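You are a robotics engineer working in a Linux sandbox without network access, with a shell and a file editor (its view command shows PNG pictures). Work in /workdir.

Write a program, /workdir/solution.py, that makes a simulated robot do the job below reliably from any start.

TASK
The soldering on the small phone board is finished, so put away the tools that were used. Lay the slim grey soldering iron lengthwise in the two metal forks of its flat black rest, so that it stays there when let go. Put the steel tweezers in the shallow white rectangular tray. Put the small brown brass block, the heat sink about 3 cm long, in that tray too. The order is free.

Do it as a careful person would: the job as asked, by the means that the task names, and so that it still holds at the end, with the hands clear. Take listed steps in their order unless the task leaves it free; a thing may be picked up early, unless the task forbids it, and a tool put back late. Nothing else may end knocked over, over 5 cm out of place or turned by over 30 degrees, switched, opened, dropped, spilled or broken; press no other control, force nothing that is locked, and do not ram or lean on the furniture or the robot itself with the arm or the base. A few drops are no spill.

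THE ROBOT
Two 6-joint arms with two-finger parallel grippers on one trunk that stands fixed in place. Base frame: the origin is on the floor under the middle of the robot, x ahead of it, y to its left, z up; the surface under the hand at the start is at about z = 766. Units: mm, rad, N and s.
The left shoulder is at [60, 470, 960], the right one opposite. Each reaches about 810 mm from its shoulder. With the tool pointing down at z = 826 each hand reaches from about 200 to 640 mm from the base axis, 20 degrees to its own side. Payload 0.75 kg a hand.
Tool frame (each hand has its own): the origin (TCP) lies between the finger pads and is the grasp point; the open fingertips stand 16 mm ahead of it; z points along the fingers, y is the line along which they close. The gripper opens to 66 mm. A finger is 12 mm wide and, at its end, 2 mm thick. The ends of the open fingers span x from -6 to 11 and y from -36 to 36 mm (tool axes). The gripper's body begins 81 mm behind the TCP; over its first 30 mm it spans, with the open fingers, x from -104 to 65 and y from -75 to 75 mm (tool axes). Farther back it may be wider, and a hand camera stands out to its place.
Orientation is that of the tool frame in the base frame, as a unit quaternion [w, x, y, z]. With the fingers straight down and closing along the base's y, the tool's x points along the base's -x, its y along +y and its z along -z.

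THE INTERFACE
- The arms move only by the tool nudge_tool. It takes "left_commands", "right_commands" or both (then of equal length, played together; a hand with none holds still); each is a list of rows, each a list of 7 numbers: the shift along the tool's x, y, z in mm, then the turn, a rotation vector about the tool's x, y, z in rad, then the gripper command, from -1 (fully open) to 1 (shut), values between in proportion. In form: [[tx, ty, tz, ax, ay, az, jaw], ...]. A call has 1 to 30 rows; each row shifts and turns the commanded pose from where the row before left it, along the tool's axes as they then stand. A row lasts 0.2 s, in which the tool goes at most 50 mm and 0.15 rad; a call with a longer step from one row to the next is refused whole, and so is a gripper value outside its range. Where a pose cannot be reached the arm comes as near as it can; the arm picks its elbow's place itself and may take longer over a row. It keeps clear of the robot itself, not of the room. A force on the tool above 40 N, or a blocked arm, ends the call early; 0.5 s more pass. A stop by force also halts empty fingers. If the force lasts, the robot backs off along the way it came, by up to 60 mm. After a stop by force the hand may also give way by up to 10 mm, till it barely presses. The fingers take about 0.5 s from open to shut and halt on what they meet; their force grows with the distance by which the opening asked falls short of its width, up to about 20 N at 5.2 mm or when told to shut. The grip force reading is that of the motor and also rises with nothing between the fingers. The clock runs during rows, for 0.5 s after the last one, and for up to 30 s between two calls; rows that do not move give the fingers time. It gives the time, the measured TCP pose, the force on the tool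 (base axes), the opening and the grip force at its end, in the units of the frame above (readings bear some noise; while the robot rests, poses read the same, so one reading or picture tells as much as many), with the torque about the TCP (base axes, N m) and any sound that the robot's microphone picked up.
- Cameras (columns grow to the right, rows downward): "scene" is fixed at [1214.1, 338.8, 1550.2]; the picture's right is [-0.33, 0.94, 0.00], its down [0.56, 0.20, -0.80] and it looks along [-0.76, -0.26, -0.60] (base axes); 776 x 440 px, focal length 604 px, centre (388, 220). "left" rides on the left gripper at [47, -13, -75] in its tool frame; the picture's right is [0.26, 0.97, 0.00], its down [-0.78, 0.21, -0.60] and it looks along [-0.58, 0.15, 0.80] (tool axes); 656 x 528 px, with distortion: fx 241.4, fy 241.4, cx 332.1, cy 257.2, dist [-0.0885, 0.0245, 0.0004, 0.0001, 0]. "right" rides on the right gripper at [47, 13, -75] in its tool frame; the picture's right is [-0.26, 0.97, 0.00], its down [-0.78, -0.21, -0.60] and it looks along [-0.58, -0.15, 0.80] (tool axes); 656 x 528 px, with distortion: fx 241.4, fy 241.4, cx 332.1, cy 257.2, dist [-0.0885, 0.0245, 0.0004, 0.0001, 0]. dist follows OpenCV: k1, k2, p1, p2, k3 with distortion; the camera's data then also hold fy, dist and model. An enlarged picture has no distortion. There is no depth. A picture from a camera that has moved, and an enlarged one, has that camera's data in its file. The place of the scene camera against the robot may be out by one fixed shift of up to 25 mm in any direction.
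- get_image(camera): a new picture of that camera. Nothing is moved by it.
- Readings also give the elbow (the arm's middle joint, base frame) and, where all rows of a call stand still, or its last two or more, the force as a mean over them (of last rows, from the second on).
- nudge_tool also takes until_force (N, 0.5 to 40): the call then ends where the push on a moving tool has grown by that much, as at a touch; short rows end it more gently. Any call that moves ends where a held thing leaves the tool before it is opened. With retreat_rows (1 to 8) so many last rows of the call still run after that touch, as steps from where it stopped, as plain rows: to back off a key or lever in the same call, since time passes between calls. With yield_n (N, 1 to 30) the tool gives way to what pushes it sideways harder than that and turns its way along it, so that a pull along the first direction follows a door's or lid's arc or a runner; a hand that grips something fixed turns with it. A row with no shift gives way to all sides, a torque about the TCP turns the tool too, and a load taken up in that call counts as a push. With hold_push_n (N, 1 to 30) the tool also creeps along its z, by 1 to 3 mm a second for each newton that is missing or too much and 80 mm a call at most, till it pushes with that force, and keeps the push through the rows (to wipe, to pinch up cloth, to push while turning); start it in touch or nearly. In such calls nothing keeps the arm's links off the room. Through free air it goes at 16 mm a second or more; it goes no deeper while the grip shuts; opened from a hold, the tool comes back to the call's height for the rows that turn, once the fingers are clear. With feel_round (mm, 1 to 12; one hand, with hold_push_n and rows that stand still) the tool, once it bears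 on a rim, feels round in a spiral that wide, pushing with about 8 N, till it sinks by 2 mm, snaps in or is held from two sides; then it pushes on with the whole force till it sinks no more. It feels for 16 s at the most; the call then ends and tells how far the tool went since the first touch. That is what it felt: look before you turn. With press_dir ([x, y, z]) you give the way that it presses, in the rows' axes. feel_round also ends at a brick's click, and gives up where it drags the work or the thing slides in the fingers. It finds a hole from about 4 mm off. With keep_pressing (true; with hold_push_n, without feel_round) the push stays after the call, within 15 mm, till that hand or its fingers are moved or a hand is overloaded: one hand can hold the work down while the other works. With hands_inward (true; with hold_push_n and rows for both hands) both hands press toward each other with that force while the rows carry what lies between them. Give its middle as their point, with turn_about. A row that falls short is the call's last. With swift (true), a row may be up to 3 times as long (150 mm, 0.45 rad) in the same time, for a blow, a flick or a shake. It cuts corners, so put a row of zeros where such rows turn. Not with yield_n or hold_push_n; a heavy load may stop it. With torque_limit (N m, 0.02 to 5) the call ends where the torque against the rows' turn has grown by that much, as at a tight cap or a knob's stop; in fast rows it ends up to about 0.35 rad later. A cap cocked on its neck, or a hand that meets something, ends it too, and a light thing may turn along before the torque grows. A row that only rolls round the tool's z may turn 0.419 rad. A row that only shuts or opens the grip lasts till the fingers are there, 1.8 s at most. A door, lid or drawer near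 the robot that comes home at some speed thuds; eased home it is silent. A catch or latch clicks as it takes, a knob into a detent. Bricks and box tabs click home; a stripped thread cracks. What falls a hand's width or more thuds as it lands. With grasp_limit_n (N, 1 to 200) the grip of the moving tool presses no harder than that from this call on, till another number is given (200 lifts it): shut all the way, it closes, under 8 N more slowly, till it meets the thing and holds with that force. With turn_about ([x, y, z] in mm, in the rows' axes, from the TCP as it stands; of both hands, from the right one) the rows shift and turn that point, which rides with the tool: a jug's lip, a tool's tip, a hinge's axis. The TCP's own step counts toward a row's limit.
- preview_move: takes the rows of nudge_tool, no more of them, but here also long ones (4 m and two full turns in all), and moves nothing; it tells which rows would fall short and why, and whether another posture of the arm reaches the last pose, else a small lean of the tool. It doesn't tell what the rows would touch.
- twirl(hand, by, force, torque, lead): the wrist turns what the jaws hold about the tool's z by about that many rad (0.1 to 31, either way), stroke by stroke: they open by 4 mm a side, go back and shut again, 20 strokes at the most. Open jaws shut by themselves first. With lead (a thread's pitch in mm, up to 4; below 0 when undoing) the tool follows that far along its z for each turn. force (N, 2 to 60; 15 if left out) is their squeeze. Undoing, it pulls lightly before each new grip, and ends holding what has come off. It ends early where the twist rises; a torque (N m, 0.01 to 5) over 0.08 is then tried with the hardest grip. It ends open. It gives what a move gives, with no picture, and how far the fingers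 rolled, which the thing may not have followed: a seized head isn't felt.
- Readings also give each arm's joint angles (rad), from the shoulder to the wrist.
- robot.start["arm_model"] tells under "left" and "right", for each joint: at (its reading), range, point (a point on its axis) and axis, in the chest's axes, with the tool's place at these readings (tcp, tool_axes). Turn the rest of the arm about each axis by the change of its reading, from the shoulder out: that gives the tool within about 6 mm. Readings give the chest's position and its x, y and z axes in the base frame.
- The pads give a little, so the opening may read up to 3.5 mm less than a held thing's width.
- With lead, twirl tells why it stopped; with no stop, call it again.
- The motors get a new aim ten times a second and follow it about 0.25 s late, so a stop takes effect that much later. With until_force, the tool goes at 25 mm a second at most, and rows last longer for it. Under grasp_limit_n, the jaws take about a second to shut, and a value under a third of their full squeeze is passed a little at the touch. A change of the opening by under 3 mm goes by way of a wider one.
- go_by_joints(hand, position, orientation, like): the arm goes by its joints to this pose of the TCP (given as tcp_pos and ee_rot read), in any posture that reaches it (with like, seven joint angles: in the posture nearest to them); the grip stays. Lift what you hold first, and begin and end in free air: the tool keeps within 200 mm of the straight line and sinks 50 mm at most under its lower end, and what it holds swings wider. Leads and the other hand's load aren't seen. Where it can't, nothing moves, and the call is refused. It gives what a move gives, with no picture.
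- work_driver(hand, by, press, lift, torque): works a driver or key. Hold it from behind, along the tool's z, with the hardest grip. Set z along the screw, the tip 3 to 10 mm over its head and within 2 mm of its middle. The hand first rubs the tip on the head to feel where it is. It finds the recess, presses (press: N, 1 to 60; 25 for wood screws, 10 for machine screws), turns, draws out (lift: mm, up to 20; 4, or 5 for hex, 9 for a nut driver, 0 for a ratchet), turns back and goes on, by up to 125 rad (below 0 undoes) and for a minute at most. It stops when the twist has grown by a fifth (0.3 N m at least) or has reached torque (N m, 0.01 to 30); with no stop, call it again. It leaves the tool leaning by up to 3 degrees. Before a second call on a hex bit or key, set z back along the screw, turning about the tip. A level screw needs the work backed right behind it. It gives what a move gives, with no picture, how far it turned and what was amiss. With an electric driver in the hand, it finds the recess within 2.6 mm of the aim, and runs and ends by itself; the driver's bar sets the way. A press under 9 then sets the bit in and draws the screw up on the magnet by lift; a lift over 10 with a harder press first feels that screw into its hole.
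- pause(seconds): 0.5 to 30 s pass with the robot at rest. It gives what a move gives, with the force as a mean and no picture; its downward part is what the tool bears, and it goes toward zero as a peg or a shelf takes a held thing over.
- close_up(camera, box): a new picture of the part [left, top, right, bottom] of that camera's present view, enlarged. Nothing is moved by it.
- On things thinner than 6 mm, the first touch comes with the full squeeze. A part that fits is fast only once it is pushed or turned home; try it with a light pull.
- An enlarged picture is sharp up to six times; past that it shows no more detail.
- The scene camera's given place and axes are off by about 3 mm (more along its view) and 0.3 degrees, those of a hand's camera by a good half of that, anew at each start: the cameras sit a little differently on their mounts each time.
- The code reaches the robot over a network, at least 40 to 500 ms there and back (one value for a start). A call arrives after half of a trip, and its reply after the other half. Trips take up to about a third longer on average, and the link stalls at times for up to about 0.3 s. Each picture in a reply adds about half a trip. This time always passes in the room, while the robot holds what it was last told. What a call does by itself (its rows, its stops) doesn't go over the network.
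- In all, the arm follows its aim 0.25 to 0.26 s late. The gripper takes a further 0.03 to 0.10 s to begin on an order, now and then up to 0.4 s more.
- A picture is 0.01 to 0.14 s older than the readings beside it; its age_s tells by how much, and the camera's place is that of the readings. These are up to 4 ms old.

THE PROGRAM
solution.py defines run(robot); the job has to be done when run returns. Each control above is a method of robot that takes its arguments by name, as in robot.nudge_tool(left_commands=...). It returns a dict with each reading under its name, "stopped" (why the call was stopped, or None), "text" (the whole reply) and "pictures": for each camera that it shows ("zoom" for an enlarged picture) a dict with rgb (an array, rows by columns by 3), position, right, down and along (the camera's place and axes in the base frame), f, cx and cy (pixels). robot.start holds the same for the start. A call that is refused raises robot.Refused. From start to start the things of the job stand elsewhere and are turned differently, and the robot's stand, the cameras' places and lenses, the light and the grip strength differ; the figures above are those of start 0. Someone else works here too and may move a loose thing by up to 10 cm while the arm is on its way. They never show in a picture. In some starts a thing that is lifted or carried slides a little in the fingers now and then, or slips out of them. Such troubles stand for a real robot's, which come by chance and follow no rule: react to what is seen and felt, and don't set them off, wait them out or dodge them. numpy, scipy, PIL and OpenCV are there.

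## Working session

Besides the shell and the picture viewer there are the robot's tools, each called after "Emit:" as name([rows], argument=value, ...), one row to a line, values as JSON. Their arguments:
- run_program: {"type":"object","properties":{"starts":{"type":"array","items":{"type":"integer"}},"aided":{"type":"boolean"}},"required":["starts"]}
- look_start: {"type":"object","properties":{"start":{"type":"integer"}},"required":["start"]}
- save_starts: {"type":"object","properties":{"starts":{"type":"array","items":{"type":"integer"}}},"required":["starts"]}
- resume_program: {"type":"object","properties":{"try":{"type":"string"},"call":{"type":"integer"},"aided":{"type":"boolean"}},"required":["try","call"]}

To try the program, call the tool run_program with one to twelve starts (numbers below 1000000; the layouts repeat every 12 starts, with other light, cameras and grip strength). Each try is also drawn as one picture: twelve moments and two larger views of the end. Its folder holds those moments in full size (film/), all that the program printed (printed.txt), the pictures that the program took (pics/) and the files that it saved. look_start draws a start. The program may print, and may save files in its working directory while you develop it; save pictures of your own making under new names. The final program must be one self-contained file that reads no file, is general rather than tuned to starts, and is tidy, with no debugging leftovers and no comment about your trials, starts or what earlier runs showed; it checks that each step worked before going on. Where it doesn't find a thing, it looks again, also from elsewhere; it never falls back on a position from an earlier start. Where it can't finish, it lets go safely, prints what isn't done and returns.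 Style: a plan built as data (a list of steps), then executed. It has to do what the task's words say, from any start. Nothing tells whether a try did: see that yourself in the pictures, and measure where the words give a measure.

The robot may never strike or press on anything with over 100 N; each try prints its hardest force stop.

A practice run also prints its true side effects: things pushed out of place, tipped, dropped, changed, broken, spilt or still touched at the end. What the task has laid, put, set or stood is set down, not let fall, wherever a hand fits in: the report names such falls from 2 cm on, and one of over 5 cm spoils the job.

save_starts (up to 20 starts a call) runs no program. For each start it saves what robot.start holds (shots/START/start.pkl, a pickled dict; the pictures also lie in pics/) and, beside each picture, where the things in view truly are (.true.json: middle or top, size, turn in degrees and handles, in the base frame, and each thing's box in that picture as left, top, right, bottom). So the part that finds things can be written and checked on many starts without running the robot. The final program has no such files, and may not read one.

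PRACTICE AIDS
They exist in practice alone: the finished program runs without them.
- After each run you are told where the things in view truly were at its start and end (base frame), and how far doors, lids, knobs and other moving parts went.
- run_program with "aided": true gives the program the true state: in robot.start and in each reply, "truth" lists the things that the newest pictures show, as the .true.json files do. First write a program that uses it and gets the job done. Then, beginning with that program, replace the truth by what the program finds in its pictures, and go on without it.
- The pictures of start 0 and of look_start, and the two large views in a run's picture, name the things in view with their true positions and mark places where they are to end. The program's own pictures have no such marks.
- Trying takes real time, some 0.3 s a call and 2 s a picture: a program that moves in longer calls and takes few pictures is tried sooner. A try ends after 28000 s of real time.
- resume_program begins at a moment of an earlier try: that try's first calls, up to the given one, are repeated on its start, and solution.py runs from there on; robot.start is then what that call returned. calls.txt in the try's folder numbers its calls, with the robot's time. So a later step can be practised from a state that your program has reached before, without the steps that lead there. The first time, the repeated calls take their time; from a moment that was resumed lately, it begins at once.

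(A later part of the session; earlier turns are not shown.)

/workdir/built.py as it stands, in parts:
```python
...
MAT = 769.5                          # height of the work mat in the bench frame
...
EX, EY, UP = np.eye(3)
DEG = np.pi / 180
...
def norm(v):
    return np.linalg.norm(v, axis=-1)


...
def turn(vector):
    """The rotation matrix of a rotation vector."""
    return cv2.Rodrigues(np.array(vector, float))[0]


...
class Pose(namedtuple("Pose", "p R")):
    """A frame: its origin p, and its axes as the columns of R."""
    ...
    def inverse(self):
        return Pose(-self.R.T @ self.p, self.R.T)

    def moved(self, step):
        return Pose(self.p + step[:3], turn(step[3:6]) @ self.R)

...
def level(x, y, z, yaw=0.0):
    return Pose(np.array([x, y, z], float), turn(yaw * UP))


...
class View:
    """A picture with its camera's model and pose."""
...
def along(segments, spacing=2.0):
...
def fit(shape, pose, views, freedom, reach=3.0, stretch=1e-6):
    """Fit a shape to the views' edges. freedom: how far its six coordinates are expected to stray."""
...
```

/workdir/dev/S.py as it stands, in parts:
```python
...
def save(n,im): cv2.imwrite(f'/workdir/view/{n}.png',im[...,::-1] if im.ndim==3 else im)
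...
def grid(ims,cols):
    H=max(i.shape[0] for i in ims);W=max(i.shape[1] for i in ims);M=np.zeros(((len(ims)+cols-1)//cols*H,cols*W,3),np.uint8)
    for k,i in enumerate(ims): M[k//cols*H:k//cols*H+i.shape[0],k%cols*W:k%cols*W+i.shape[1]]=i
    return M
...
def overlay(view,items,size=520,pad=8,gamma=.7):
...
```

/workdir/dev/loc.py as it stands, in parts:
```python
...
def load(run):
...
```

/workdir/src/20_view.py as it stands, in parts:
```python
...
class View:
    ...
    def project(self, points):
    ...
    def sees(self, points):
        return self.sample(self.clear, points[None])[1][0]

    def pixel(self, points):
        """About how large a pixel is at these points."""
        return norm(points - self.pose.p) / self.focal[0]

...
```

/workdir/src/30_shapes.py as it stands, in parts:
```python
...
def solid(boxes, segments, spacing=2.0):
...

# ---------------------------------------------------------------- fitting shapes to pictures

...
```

View /workdir/view/a.png

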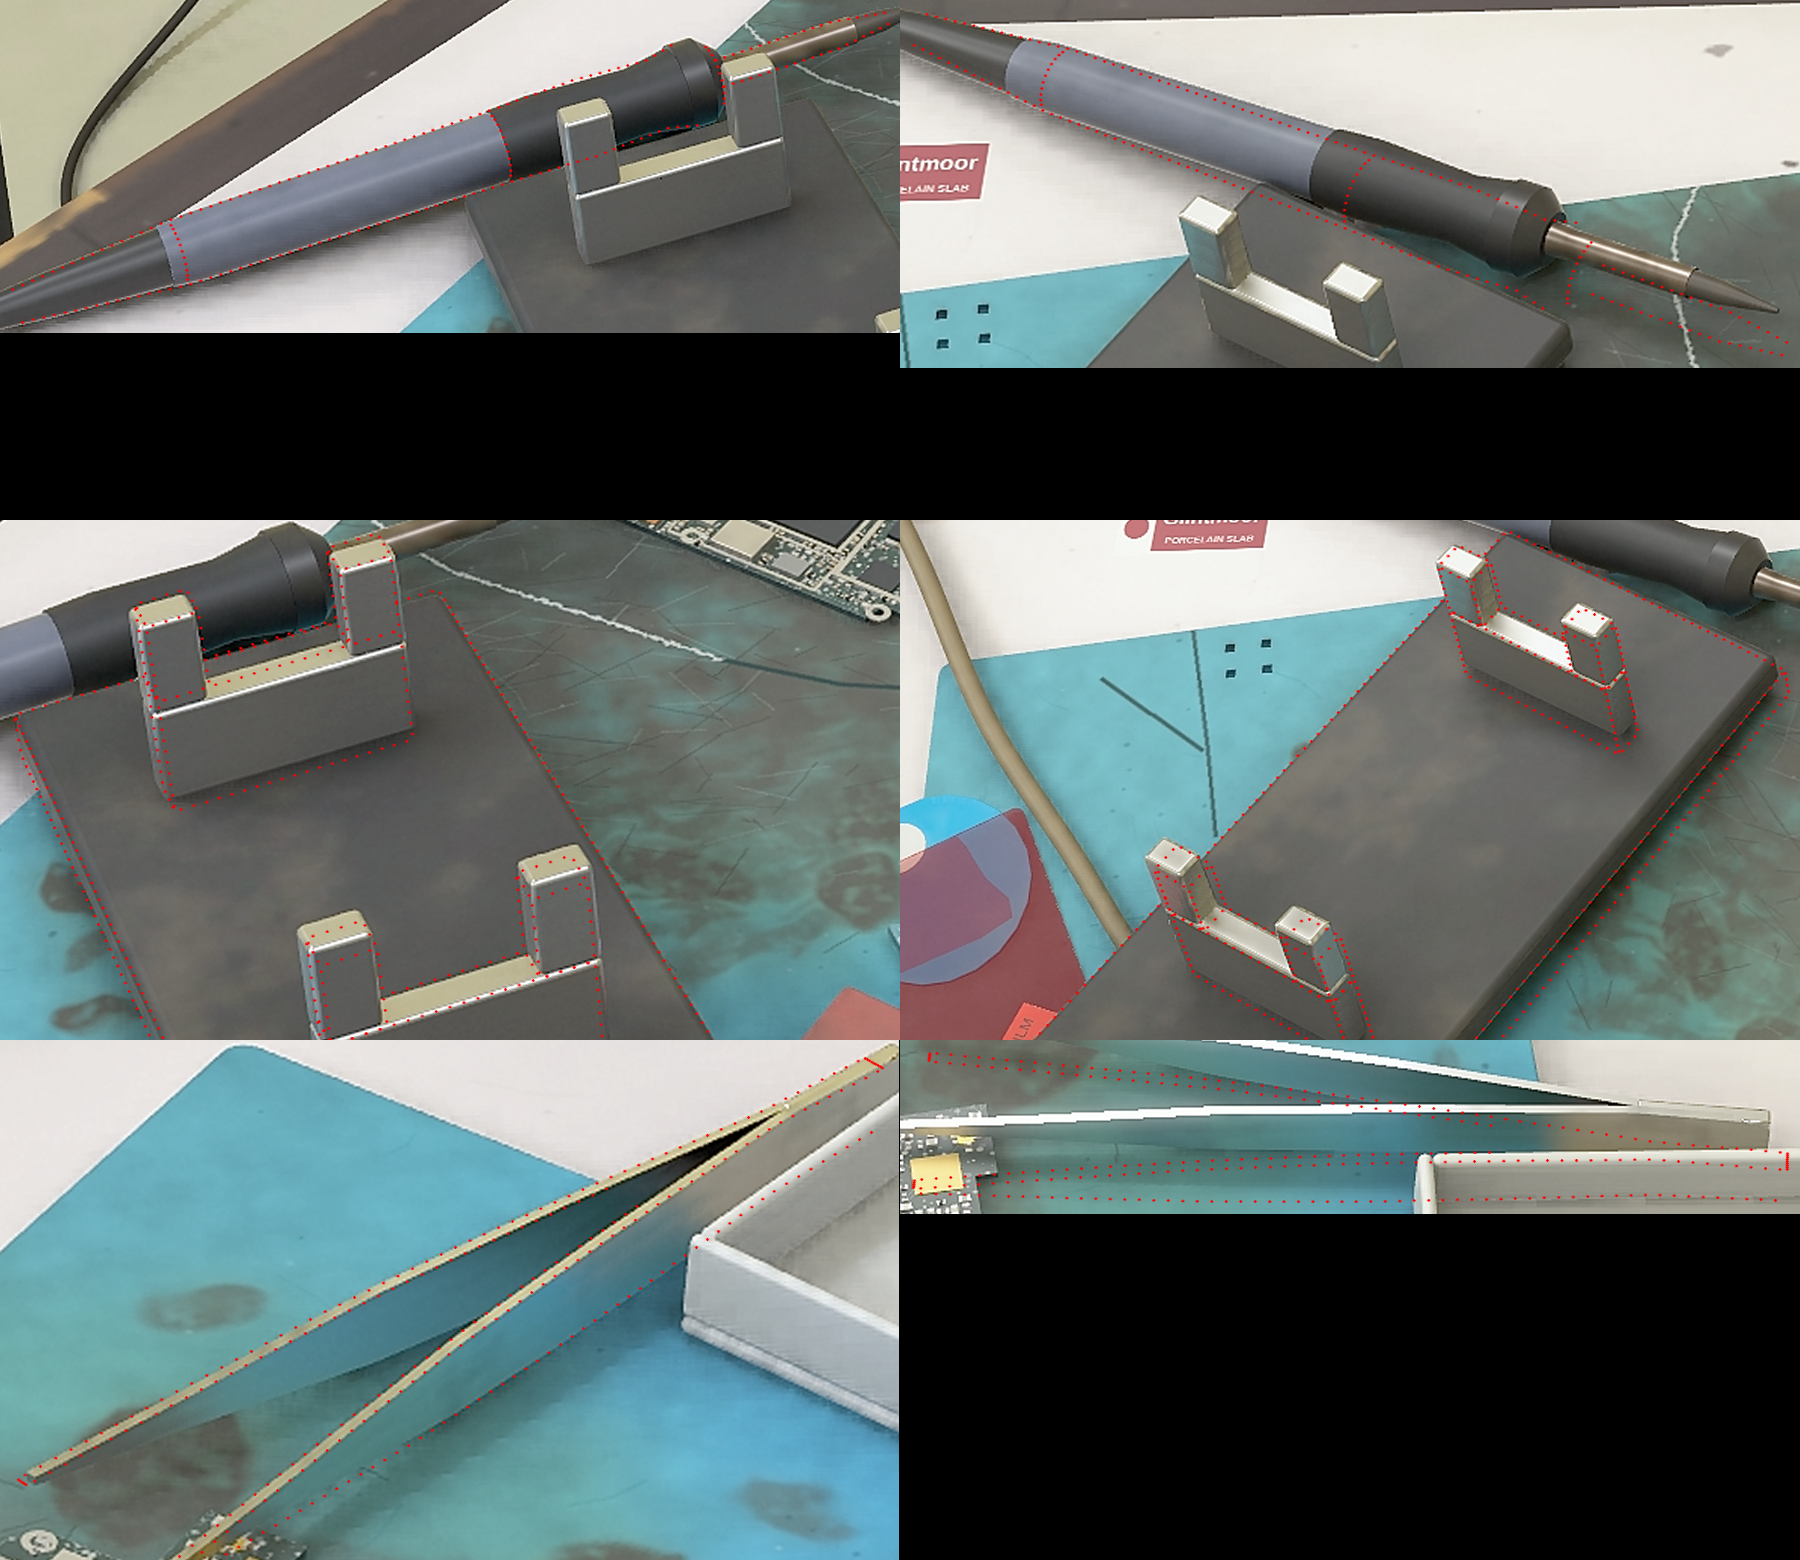

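```bash
cd /workdir; cat > dev/t8.py <<'E'
from S import *
from scipy.optimize import minimize
MT={'left':Pose(np.array([47.1,-12.5,-75.5]),turn([-0.5436,-0.4184,1.2643])),'right':Pose(np.array([47.1,12.5,-75.5]),turn([-0.4477,-0.5828,1.7591]))}
def mk(par,w):
    xa,xb,t,sb,sa,so,sao=par;seg=[];L=20
    for s in(1,-1):
        y=s*w/2
        seg+=[((xa,y,16),(xb,y,16)),((xb,y,16),(xb-sb*L,y,16-L)),((xa,y+s*t,16),(xa+sao*L,y+s*(t+so*L),16-L))]
    P=along(seg,1.0);return lambda eye:P
D=[]
for s in range(20):
    st=pickle.load(open(f'shots/{s}/start.pkl','rb'))
    for h in MT:
        v=View(st['pictures'][h]);v.pose=MT[h];D.append([v])
for s in(9,6,7,2):
    L=pickle.load(open(f'runs/004_start{s}/log.pkl','rb'))
    for h in MT:
        V=[View(e[2]['pictures']['zoom']) for e in L if e[0]=='tips' and e[1]==h][:1]+[View(e[2]['pictures'][h]) for e in L if e[0]=='pic' and e[1]==h][::5]
        for v in V: v.pose=MT[h]
        D.append(V)
import S
cache={}
E0=Edges
S.Edges=lambda v: cache.setdefault(id(v),None) or cache.__setitem__(id(v),E0(v)) or cache[id(v)]
fr=[2,2,2,.002,.002,.002];I=level(0,0,0)
par=np.array([7,-3,1.2,.2,.3,.4,.3]);st=np.array([0,.4,.3,.03,0,.03,.03])
best=lambda par,V,n:max((fit(mk(par,66),I.moved([a,b,0,0,0,0]),V,fr,1.5) for a in n for b in n),key=lambda f:f.support)
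P0=[best(par,V,(-2,0,2)).pose for V in D[40:]]
sc=lambda par:np.mean([fit(mk(par,66),p,V,fr,.8).support for V,p in zip(D[40:],P0)])
cur=sc(par)
for it in range(4):
    for j in np.flatnonzero(st):
        for d in(1,-1):
            while True:
                q=par.copy();q[j]+=d*st[j];c=sc(q)
                if c>cur: par,cur=q,c
                else: break
    st*=.6;print(par,cur)
    P0=[best(par,V,(-2,0,2)).pose for V in D[40:]]
F=[best(par,V,(-2,0,2)) for V in D];P=np.array([np.r_[f.pose.p,f.support] for f in F])
print(P[40:]);print(P[[18,19,12,13,14,15,4,5]])
g=P[:40];print(np.median(g[::2],0),np.median(g[1::2],0),g.std(0))
save('a',grid([overlay(D[i][0],[(mk(par,66),F[i].pose,1)],600) for i in(40,41,42,43)],2))
E
python3 dev/t8.py
```

```text
[ 7.   -1.8   0.9   0.2   0.3   0.19  0.3 ] 0.8201041999988635
[ 7.   -2.52  0.9   0.18  0.3   0.15  0.3 ] 0.8556897764562894
[ 7.   -2.66  1.12  0.18  0.3   0.13  0.3 ] 0.8577655143298386
[ 7.   -2.75  1.18  0.18  0.3   0.13  0.3 ] 0.8581524430916272
[[-0.5   1.5   2.94  0.87]
 [ 2.04 -0.03 -1.18  0.8 ]
 [ 0.95 -0.51  0.07  0.88]
 [ 2.29  0.19 -3.02  0.77]
 [-0.24 -1.56  1.68  0.92]
 [ 0.78 -0.78  1.99  0.79]
 [ 0.62  0.23  3.28  0.92]
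 [ 2.04  1.87 -1.21  0.82]]
[[-0.62  1.38  3.06  0.68]
 [ 2.04 -0.02 -1.    0.63]
 [ 0.93 -0.55  0.05  0.58]
 [ 2.23  0.2  -2.88  0.59]
 [-0.18 -1.61  1.45  0.7 ]
 [ 0.75 -0.81  1.4   0.81]
 [ 0.54  0.1   3.43  0.73]
 [ 2.06  1.87 -1.35  0.64]]
[ 1.01 -0.52  0.04  0.72] [ 2.02  0.13 -0.57  0.65] [1.15 1.01 1.58 0.07]
```

View /workdir/view/a.png

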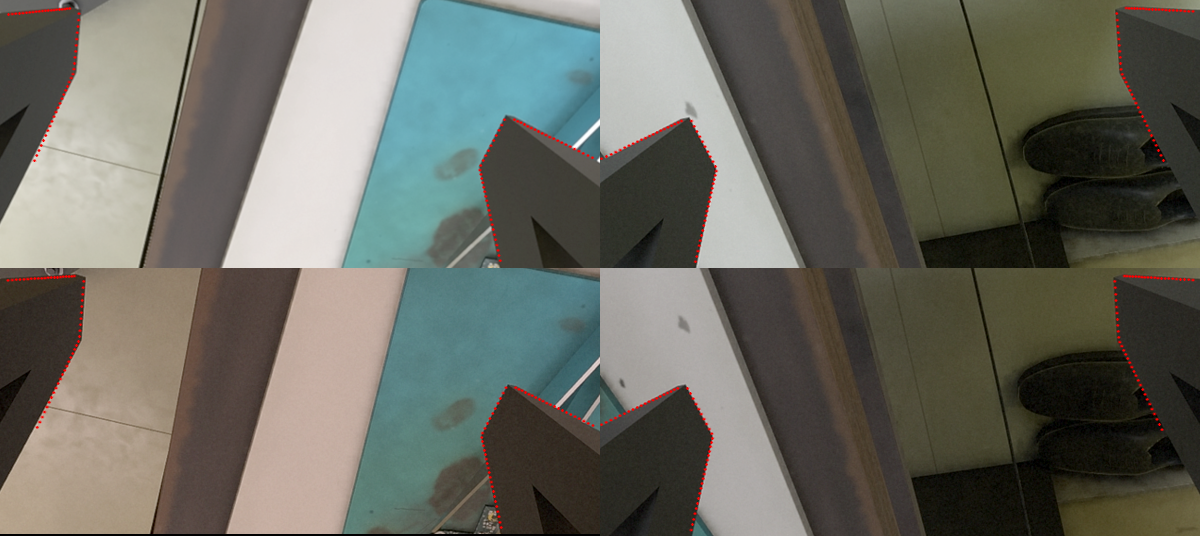

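```bash
cd /workdir; python3 - <<'E'
s=open('src/30_shapes.py').read()
new='''FINGER_END = np.array([3.0, 0.0, 16.0])    # midway between the fingertips, in the tool frame


def fingers_shape(opening):
    """The outline of the fingertips as their own hand's camera sees it."""
    lines = np.array([((8.5, 0, 16), (-1.25, 0, 16)), ((-1.25, 0, 16), (-4.85, 0, -4)),
                      ((8.5, 1.2, 16), (14.5, 3.8, -4))]) + opening / 2 * EY
    return solid([], np.vstack([lines, lines * (1, -1, 1)]), 1.0)


def finger_parts(opening):
    """Convex point sets, in the tool frame, that hold what the gripper hides from its camera."""
    tip = list(product((-2.5, 9.5), (-0.7, 2), (17,)))
    knee = list(product((-13, 26), (-0.7, 10), (-36,)))
    root = list(product((-16, 32), (-1, 14), (-34, -52))) + list(product((-200, 28), (-3, 30), (-72,)))
    return [(np.array(part) + opening / 2 * EY) * (1, side, 1) for side in (1, -1) for part in (tip + knee, knee + root)]


# ---------------------------------------------------------------- fitting'''
s=s.replace('# ---------------------------------------------------------------- fitting',new)
open('src/30_shapes.py','w').write(s)
s=open('src/20_view.py').read()
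s=s.replace('''    def pixel(self''','''    def hide(self, points):
        """Leave out the part of the picture that these points enclose."""
        cv2.fillConvexPoly(self.clear, cv2.convexHull(self.project(points).round().astype(np.int32)), 0)

    def pixel(self''')
open('src/20_view.py','w').write(s)
E
cat > dev/t9.py <<'E'
from S import *
MT={'left':Pose(np.array([47.1,-12.5,-75.5]),turn([-0.5436,-0.4184,1.2643])),'right':Pose(np.array([47.1,12.5,-75.5]),turn([-0.4477,-0.5828,1.7591]))}
ims=[]
L=pickle.load(open(f'runs/003_start0/log.pkl','rb'))
for e in L:
    if e[0]=='move': r=e[4]
    if e[0]=='pic' and e[1]=='right' and (r['right_opening']<60 or not ims):
        v=View(e[2]['pictures']['right']);v.pose=MT['right']
        if not ims: F=fit(fingers_shape(66),level(0,0,0),[v],[2,2,2,.002,.002,.002],2).pose
        for p in finger_parts(r['right_opening']): v.hide(F(p))
        im=v.rgb.copy();im[v.clear==0,0]=160;ims.append(im[::2,::2])
save('b',grid(ims,3))
for run in('004_start9','004_start6','004_start7','004_start2'):
    tiles,V,st=pickle.load(open(f'dev/{run}_V.pkl','rb'));T={(t['name'],'top' in t):t for t in st['truth']}
    V=[v for v in V if v.zoom or v.cov is not None]
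    for h in MT:
        v=View(st['pictures'][h]);v.pose=MT[h];F=fit(fingers_shape(66),level(0,0,0),[v],[2,2,2,.002,.002,.002],2).pose
        for v in V:
            if v.h==h:
                for p in finger_parts(66): v.hide((v.pose@MT[h].inverse()@F)(p))
    far=tiles+[v for v in V if v.zoom]
    t=T['parts tray',True];p=level(*np.array(t['top'])-[0,0,2],90*DEG)
    f=max((fit(tray_shape,p.moved([a,b,0,0,0,0]),far[-6:],[9,9,1,.02,.02,.05],4,.015) for a in(-20,-12,-4) for b in(-8,0,8,16,24)),key=lambda f:f.support)
    o=np.r_[(f.pose.p-p.p)[:2],0];k=f.scale;c=np.r_[p.p[:2],MAT];m=lambda x:c+o+(np.array(x,float)-c)*k
    P={'tray':f.pose}
    t=T['soldering iron',False];P['iron']=level(*m(t['centre']),(t['yaw']+90)*DEG)
    t=T['steel tweezers',False];P['tweezers']=level(*m(t['centre'])+[-4,0,0],(t['yaw']+90)*DEG)
    t=T['brass heat sink',False];P['block']=level(*m(t['centre'])-[0,0,4.5],t['yaw']*DEG)
    t=T['iron rest',True];R=turn((t['yaw']+180)*DEG*UP)@turn(-7*DEG*EY);P['rest']=Pose(m(t['top'])-R@[-15,0,25],R)
    out={}
    for n,p in P.items():
        sh=globals()[n+'_shape'];fr=[9,9,2,.05,.05,.1] if n in('rest','tray') else [9,9,2,.001,.02,.1]
        f=max((fit(sh,p.moved([a,b,0,0,0,0]),far,fr,3,.015) for a in(-3,3) for b in(-3,3)),key=lambda f:f.support)
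        near=sorted([v for v in V if not v.zoom and v.sees(f.pose.p[None])[0]],key=lambda v:norm(v.pose.p-f.pose.p))[:12:3]
        f=fit(sh,f.pose,far+near,fr,1.5,.015)
        print(run,n,(f.pose-p)*[1,1,1,57,57,57],round(f.support,2),round(f.scale,4),f.pose.p[2].round(1),f.pose.R[2,:2]/DEG)
        out[n]=(f,[v for v in far+near if v.sees(f.pose(sh(f.pose.inverse()(v.pose.p))[0])).mean()>.25])
    pickle.dump((out,tiles,V),open(f'dev/{run}_O.pkl','wb'))
E
python3 dev/t9.py
```

```text
004_start9 tray [-0.06 -0.03  0.67  0.12  0.27 -0.08] 0.76 1.0172 767.5 [-2.12 -0.24]
004_start9 iron [-0.25  1.95  0.35 -0.01  0.3   1.15] 0.47 0.9781 776.5 [-0.14  0.27]
004_start9 tweezers [-0.99 -0.17 -0.78  0.02  0.23 -0.57] 0.72 0.9961 774.3 [ 0.01 -0.23]
004_start9 block [-1.09  0.22  0.4   0.02  0.34  7.58] 0.51 0.9886 770.0 [ 0.04 -0.34]
004_start9 rest [-0.83  2.09 -1.39  4.75  0.31  0.64] 0.42 1.0196 779.2 [4.35 3.99]
004_start6 tray [-0.05 -0.14  0.37 -0.15  0.44 -0.06] 0.78 1.0145 769.4 [-1.44  0.07]
004_start6 iron [ 1.34  0.54 -0.48  0.03 -3.67 -0.62] 0.4 0.9842 775.6 [ 1.49 -3.37]
004_start6 tweezers [-0.65 -0.63 -0.08  0.01 -0.13 -0.43] 0.7 0.9975 775.0 [-0.03  0.13]
004_start6 block [ 2.76 -2.63 -1.82  0.07  0.42 13.25] 0.46 0.9768 767.7 [ 0.34 -0.26]
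004_start6 rest [-2.13  2.61 -2.2   3.84 -0.69  0.58] 0.32 0.988 779.3 [5.86 3.76]
004_start7 tray [ 0.43  0.46 -0.7   0.02 -0.   -0.22] 0.73 1.0093 767.5 [-1.77 -0.77]
004_start7 iron [ 0.96  0.5  -0.97  0.01 -1.43  0.21] 0.53 0.9832 775.1 [ 0.63 -1.29]
004_start7 tweezers [-0.45 -0.38 -1.43  0.04 -1.06 -0.49] 0.73 0.9889 773.6 [-0.18  1.05]
004_start7 block [ 0.55 -0.54  0.53 -0.04 -1.81  7.12] 0.51 0.9287 770.1 [-0.42  1.77]
004_start7 rest [-0.53  2.71 -0.25  4.45 -2.9   1.68] 0.46 1.0002 780.0 [7.32 5.32]
004_start2 tray [-0.01 -0.08  0.52  0.03  0.18 -0.07] 0.71 1.005 767.9 [-1.8  -0.72]
004_start2 iron [-1.73  0.66  1.77 -0.    1.31  0.1 ] 0.27 1.0239 777.8 [-0.6   1.17]
004_start2 tweezers [-0.6  -0.48 -1.41 -0.01 -0.47  0.5 ] 0.67 0.9875 773.6 [-0.06  0.47]
004_start2 block [ 1.88 -0.45  1.58  0.02  0.95  5.67] 0.48 0.9458 771.1 [-0.74  0.6 ]
004_start2 rest [-0.58  1.87 -1.2   4.68  2.1  -0.57] 0.26 0.9984 779.0 [2.85 3.06]
```

View /workdir/view/b.png

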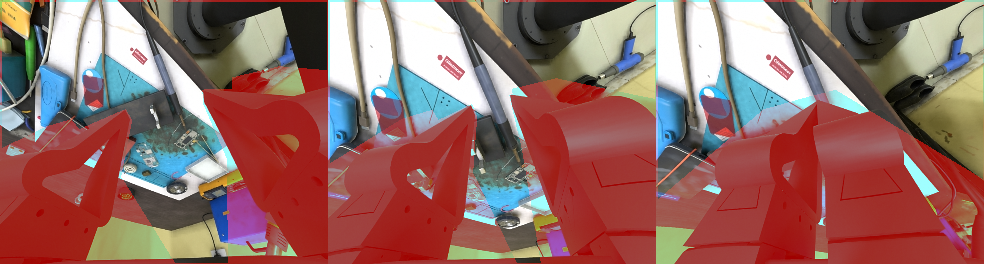

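```bash
cd /workdir; cat > dev/t10.py <<'E'
from S import *
ims=[]
for run,n,k in(('004_start9','iron',4),('004_start9','rest',4),('004_start7','block',4)):
    out,_,_=pickle.load(open(f'dev/{run}_O.pkl','rb'));f,V=out[n]
    V=[V[i] for i in np.linspace(0,len(V)-3,k).astype(int)]
    ims+=[overlay(v,[(globals()[n+'_shape'],f.pose,f.scale)],440) for v in V]
save('a',grid(ims,4))
E
python3 dev/t10.py
```

```text
(no output)
```

View /workdir/view/a.png

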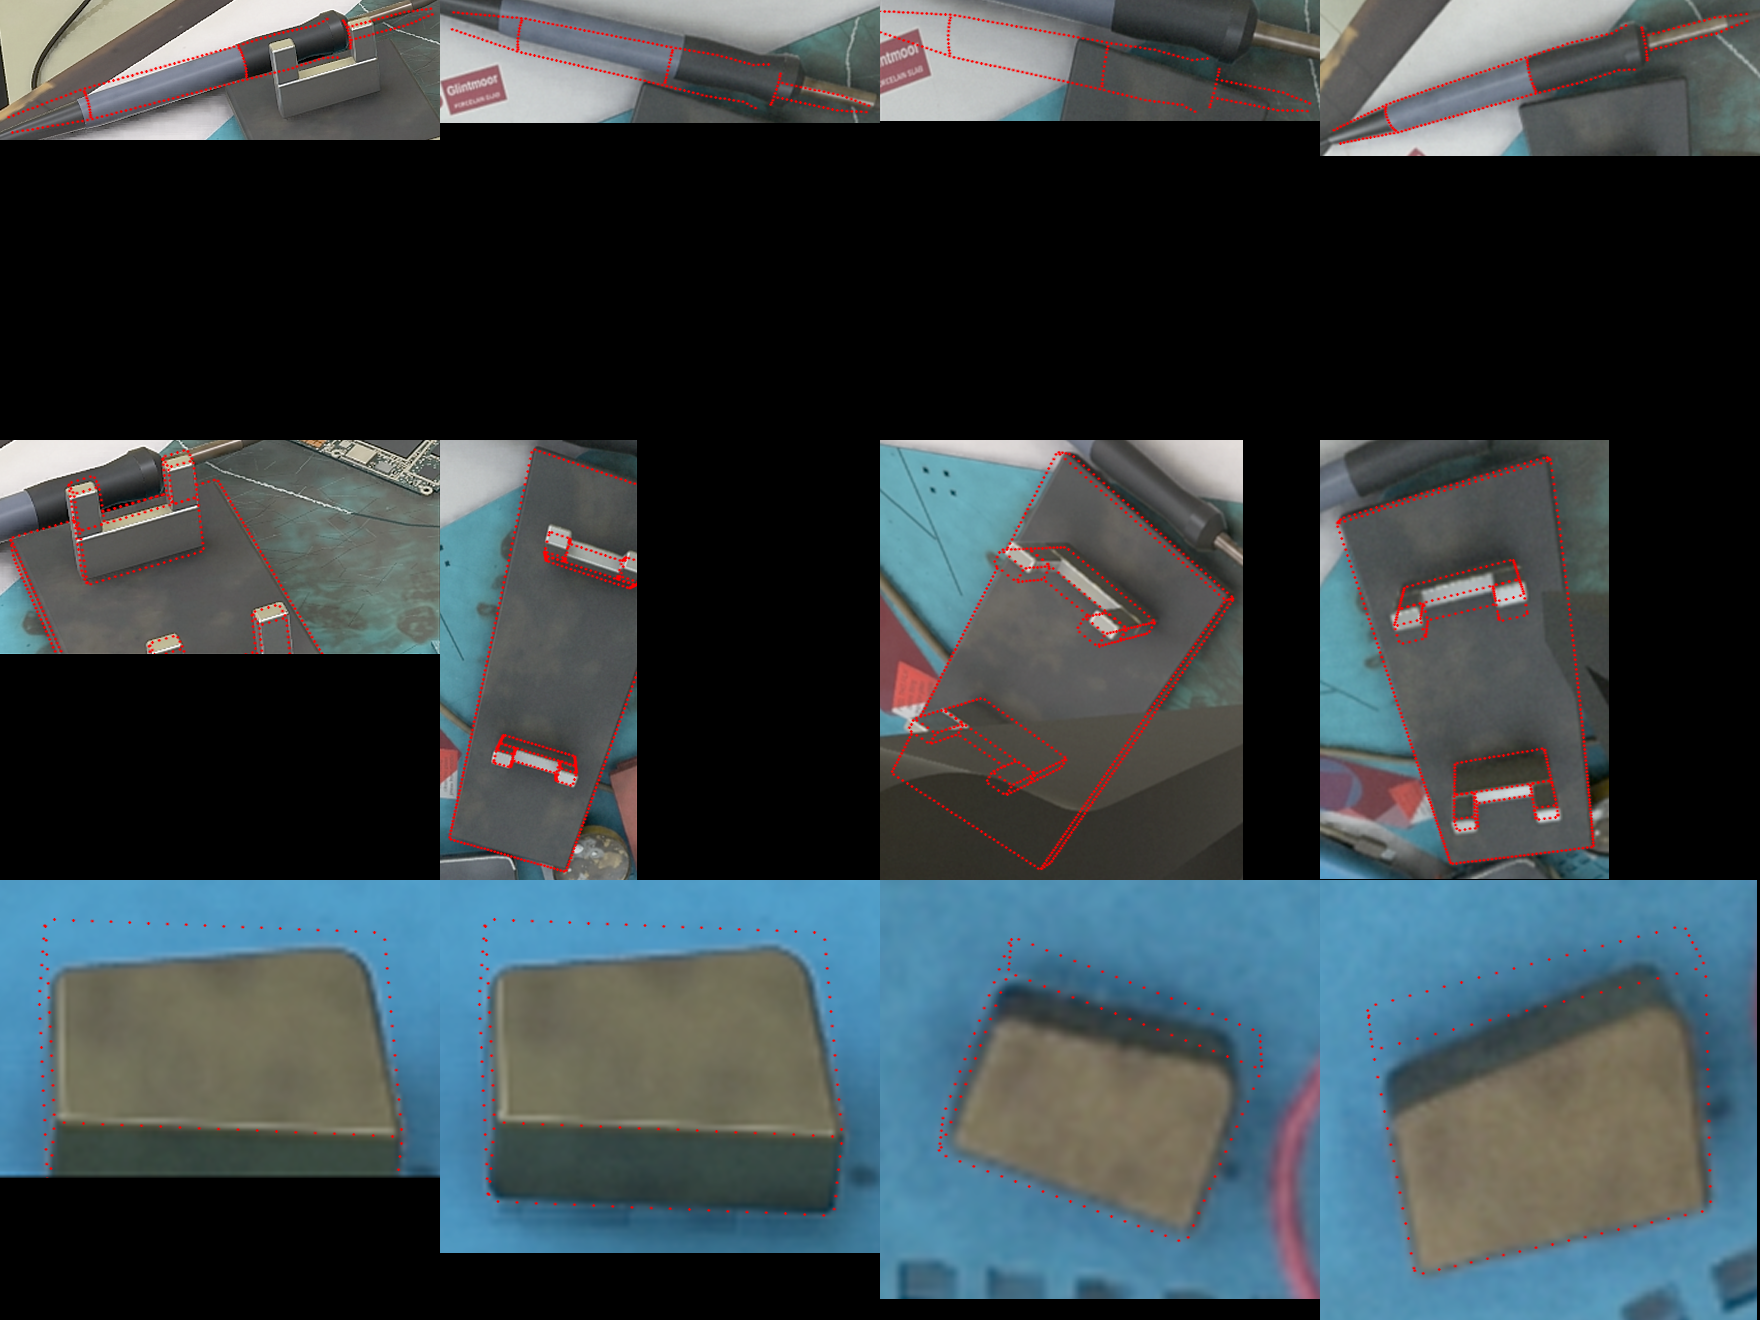

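```bash
cd /workdir; cat > dev/t11.py <<'E'
from S import *
for run in('004_start9','004_start2'):
    out,tiles,V=pickle.load(open(f'dev/{run}_O.pkl','rb'))
    for v in [v for v in V if v.zoom]:
        print(v.h,v.read.p,(v.pose-v.read)*[1,1,1,57,57,57],v.focal,v.centre,[f"{n} {fit(globals()[n+'_shape'],f.pose,[v],[1e-4]*6,.5).support:.2f}" for n,(f,_) in out.items()])
E
python3 dev/t11.py | sed 's/  */ /g'; python3 - <<'E'
import pickle
L=pickle.load(open('runs/004_start9/log.pkl','rb'))
n=0
for e in L:
    if e[0] in('pic','zoom') and n<6:
        n+=1;p=list(e[2]['pictures'].values())[0];print({k:v for k,v in p.items() if k not in('rgb','dist')})
E
```

```text
right [ 322.4 -60.3 1061.4] [183.58 -28.86 -2.31 5.68 35.82 1.38] [443.8 443.8] [543.9 513.6] ['tray 0.00', 'iron 0.35', 'tweezers 0.00', 'block 0.00', 'rest 0.15']
right [ 322.4 -60.3 1061.4] [183.58 -28.86 -2.31 5.68 35.82 1.38] [444.2 444.2] [127.5 513.5] ['tray 0.34', 'iron 0.38', 'tweezers 0.45', 'block 0.00', 'rest 0.17']
right [ 400.2 -56.4 1058.7] [-7.28 12.29 3.77 -2.24 0.12 -0.1 ] [443.8 443.8] [543.9 513.6] ['tray 0.00', 'iron 0.57', 'tweezers 0.00', 'block 0.00', 'rest 0.41']
right [ 400.2 -56.4 1058.7] [-7.28 12.29 3.77 -2.24 0.12 -0.1 ] [444.2 444.2] [127.5 513.5] ['tray 0.63', 'iron 0.51', 'tweezers 0.88', 'block 0.00', 'rest 0.40']
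right [ 406.4 -55.4 1058.1] [137.59 -27.29 -10.47 5.21 28.97 0.03] [443.8 443.8] [543.9 513.6] ['tray 0.00', 'iron 0.14', 'tweezers 0.00', 'block 0.00', 'rest 0.19']
right [ 406.4 -55.4 1058.1] [137.59 -27.29 -10.47 5.21 28.97 0.03] [444.2 444.2] [127.5 513.5] ['tray 0.13', 'iron 0.14', 'tweezers 0.31', 'block 0.00', 'rest 0.17']
left [ 321. 115.5 1056.9] [-12.08 19.9 10.03 -1.05 1.39 0.1 ] [443.8 443.8] [543.9 513.6] ['tray 0.52', 'iron 0.50', 'tweezers 0.74', 'block 0.00', 'rest 0.30']
left [ 321. 115.5 1056.9] [-12.08 19.9 10.03 -1.05 1.39 0.1 ] [444.2 444.2] [127.5 513.5] ['tray 0.51', 'iron 0.00', 'tweezers 0.73', 'block 0.00', 'rest 0.00']
left [ 402.7 114.9 1057.8] [-11.35 18.25 11.6 -0.98 1.27 -0.03] [443.8 443.8] [543.9 513.6] ['tray 0.37', 'iron 0.40', 'tweezers 0.84', 'block 0.43', 'rest 0.37']
left [ 402.7 114.9 1057.8] [-11.35 18.25 11.6 -0.98 1.27 -0.03] [444.2 444.2] [127.5 513.5] ['tray 0.44', 'iron 0.00', 'tweezers 0.79', 'block 0.43', 'rest 0.00']
left [ 460.4 114. 1058.8] [-12.1 20.3 11. -1.04 1.06 -0.57] [443.8 443.8] [543.9 513.6] ['tray 0.29', 'iron 0.00', 'tweezers 0.86', 'block 0.40', 'rest 0.42']
left [ 460.4 114. 1058.8] [-12.1 20.3 11. -1.04 1.06 -0.57] [444.2 444.2] [127.5 513.5] ['tray 0.46', 'iron 0.00', 'tweezers 0.81', 'block 0.38', 'rest 0.00']
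right [ 322.1 -59.6 1059. ] [266.24 -23.55 -25.43 3.85 51.57 -0.12] [443.8 443.8] [543.9 513.6] ['tray 0.00', 'iron 0.21', 'tweezers 0.00', 'block 0.00', 'rest 0.10']
right [ 322.1 -59.6 1059. ] [266.24 -23.55 -25.43 3.85 51.57 -0.12] [444.2 444.2] [127.5 513.5] ['tray 0.36', 'iron 0.20', 'tweezers 0.42', 'block 0.00', 'rest 0.13']
right [ 400.8 -57.3 1059. ] [236.07 -61.14 -61.46 11.87 49.21 -0.4 ] [443.8 443.8] [543.9 513.6] ['tray 0.00', 'iron 0.08', 'tweezers 0.00', 'block 0.00', 'rest 0.13']
right [ 400.8 -57.3 1059. ] [236.07 -61.14 -61.46 11.87 49.21 -0.4 ] [444.2 444.2] [127.5 513.5] ['tray 0.14', 'iron 0.08', 'tweezers 0.17', 'block 0.00', 'rest 0.14']
right [ 409.4 -58.2 1058.7] [237.04 -73.82 -99.28 15.13 52.78 -0.64] [443.8 443.8] [543.9 513.6] ['tray 0.00', 'iron 0.12', 'tweezers 0.00', 'block 0.00', 'rest 0.15']
right [ 409.4 -58.2 1058.7] [237.04 -73.82 -99.28 15.13 52.78 -0.64] [444.2 444.2] [127.5 513.5] ['tray 0.10', 'iron 0.11', 'tweezers 0.22', 'block 0.00', 'rest 0.14']
left [ 323.3 118. 1059.1] [-8.01 6.25 4.31 -0.38 -0.46 -2.44] [443.8 443.8] [543.9 513.6] ['tray 0.79', 'iron 0.52', 'tweezers 0.80', 'block 0.00', 'rest 0.39']
left [ 323.3 118. 1059.1] [-8.01 6.25 4.31 -0.38 -0.46 -2.44] [444.2 444.2] [127.5 513.5] ['tray 0.77', 'iron 0.00', 'tweezers 0.76', 'block 0.00', 'rest 0.00']
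left [ 404.1 118.4 1056.7] [-8.12 5.6 5.79 -0.3 -0.55 -2.43] [443.8 443.8] [543.9 513.6] ['tray 0.75', 'iron 0.41', 'tweezers 0.84', 'block 0.33', 'rest 0.44']
left [ 404.1 118.4 1056.7] [-8.12 5.6 5.79 -0.3 -0.55 -2.43] [444.2 444.2] [127.5 513.5] ['tray 0.80', 'iron 0.00', 'tweezers 0.79', 'block 0.34', 'rest 0.00']
left [ 465. 117.4 1054. ] [-7.48 4.37 7.01 -0.04 -0.53 -2.47] [443.8 443.8] [543.9 513.6] ['tray 0.73', 'iron 0.00', 'tweezers 0.84', 'block 0.33', 'rest 0.56']
left [ 465. 117.4 1054. ] [-7.48 4.37 7.01 -0.04 -0.53 -2.47] [444.2 444.2] [127.5 513.5] ['tray 0.77', 'iron 0.00', 'tweezers 0.81', 'block 0.32', 'rest 0.00']
{'position': array([ 322.4,  -60.3, 1061.4]), 'right': array([0.2524, 0.9676, 0.0078]), 'down': array([ 0.7745, -0.2069,  0.5978]), 'along': array([ 0.5801, -0.1449, -0.8016]), 'f': 241.4, 'cx': 332.1, 'cy': 257.2, 'fy': 241.4, 'model': 'radial', 'age_s': 0.022}
{'position': array([ 322.4,  -60.2, 1061.4]), 'right': array([0.2524, 0.9676, 0.0078]), 'down': array([ 0.7744, -0.2069,  0.5978]), 'along': array([ 0.5801, -0.1448, -0.8015]), 'f': 443.8, 'cx': 544.4, 'cy': 514.1, 'age_s': 0.021}
{'position': array([ 322.4,  -60.1, 1061.4]), 'right': array([0.2523, 0.9676, 0.008 ]), 'down': array([ 0.7744, -0.207 ,  0.5978]), 'along': array([ 0.5802, -0.1447, -0.8015]), 'f': 444.2, 'cx': 128.0, 'cy': 514.0, 'age_s': 0.019}
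{'position': array([ 400.2,  -56.4, 1058.7]), 'right': array([0.2552, 0.9669, 0.0054]), 'down': array([ 0.7755, -0.208 ,  0.5961]), 'along': array([ 0.5775, -0.148 , -0.8029]), 'f': 241.4, 'cx': 332.1, 'cy': 257.2, 'fy': 241.4, 'model': 'radial', 'age_s': 0.036}
{'position': array([ 400.3,  -56.4, 1058.7]), 'right': array([0.2552, 0.9669, 0.0054]), 'down': array([ 0.7755, -0.208 ,  0.5962]), 'along': array([ 0.5776, -0.1479, -0.8029]), 'f': 443.8, 'cx': 544.4, 'cy': 514.1, 'age_s': 0.045}
{'position': array([ 400.3,  -56.4, 1058.7]), 'right': array([0.2553, 0.9669, 0.0055]), 'down': array([ 0.7754, -0.2081,  0.5962]), 'along': array([ 0.5776, -0.1479, -0.8028]), 'f': 444.2, 'cx': 128.0, 'cy': 514.0, 'age_s': 0.02}
```

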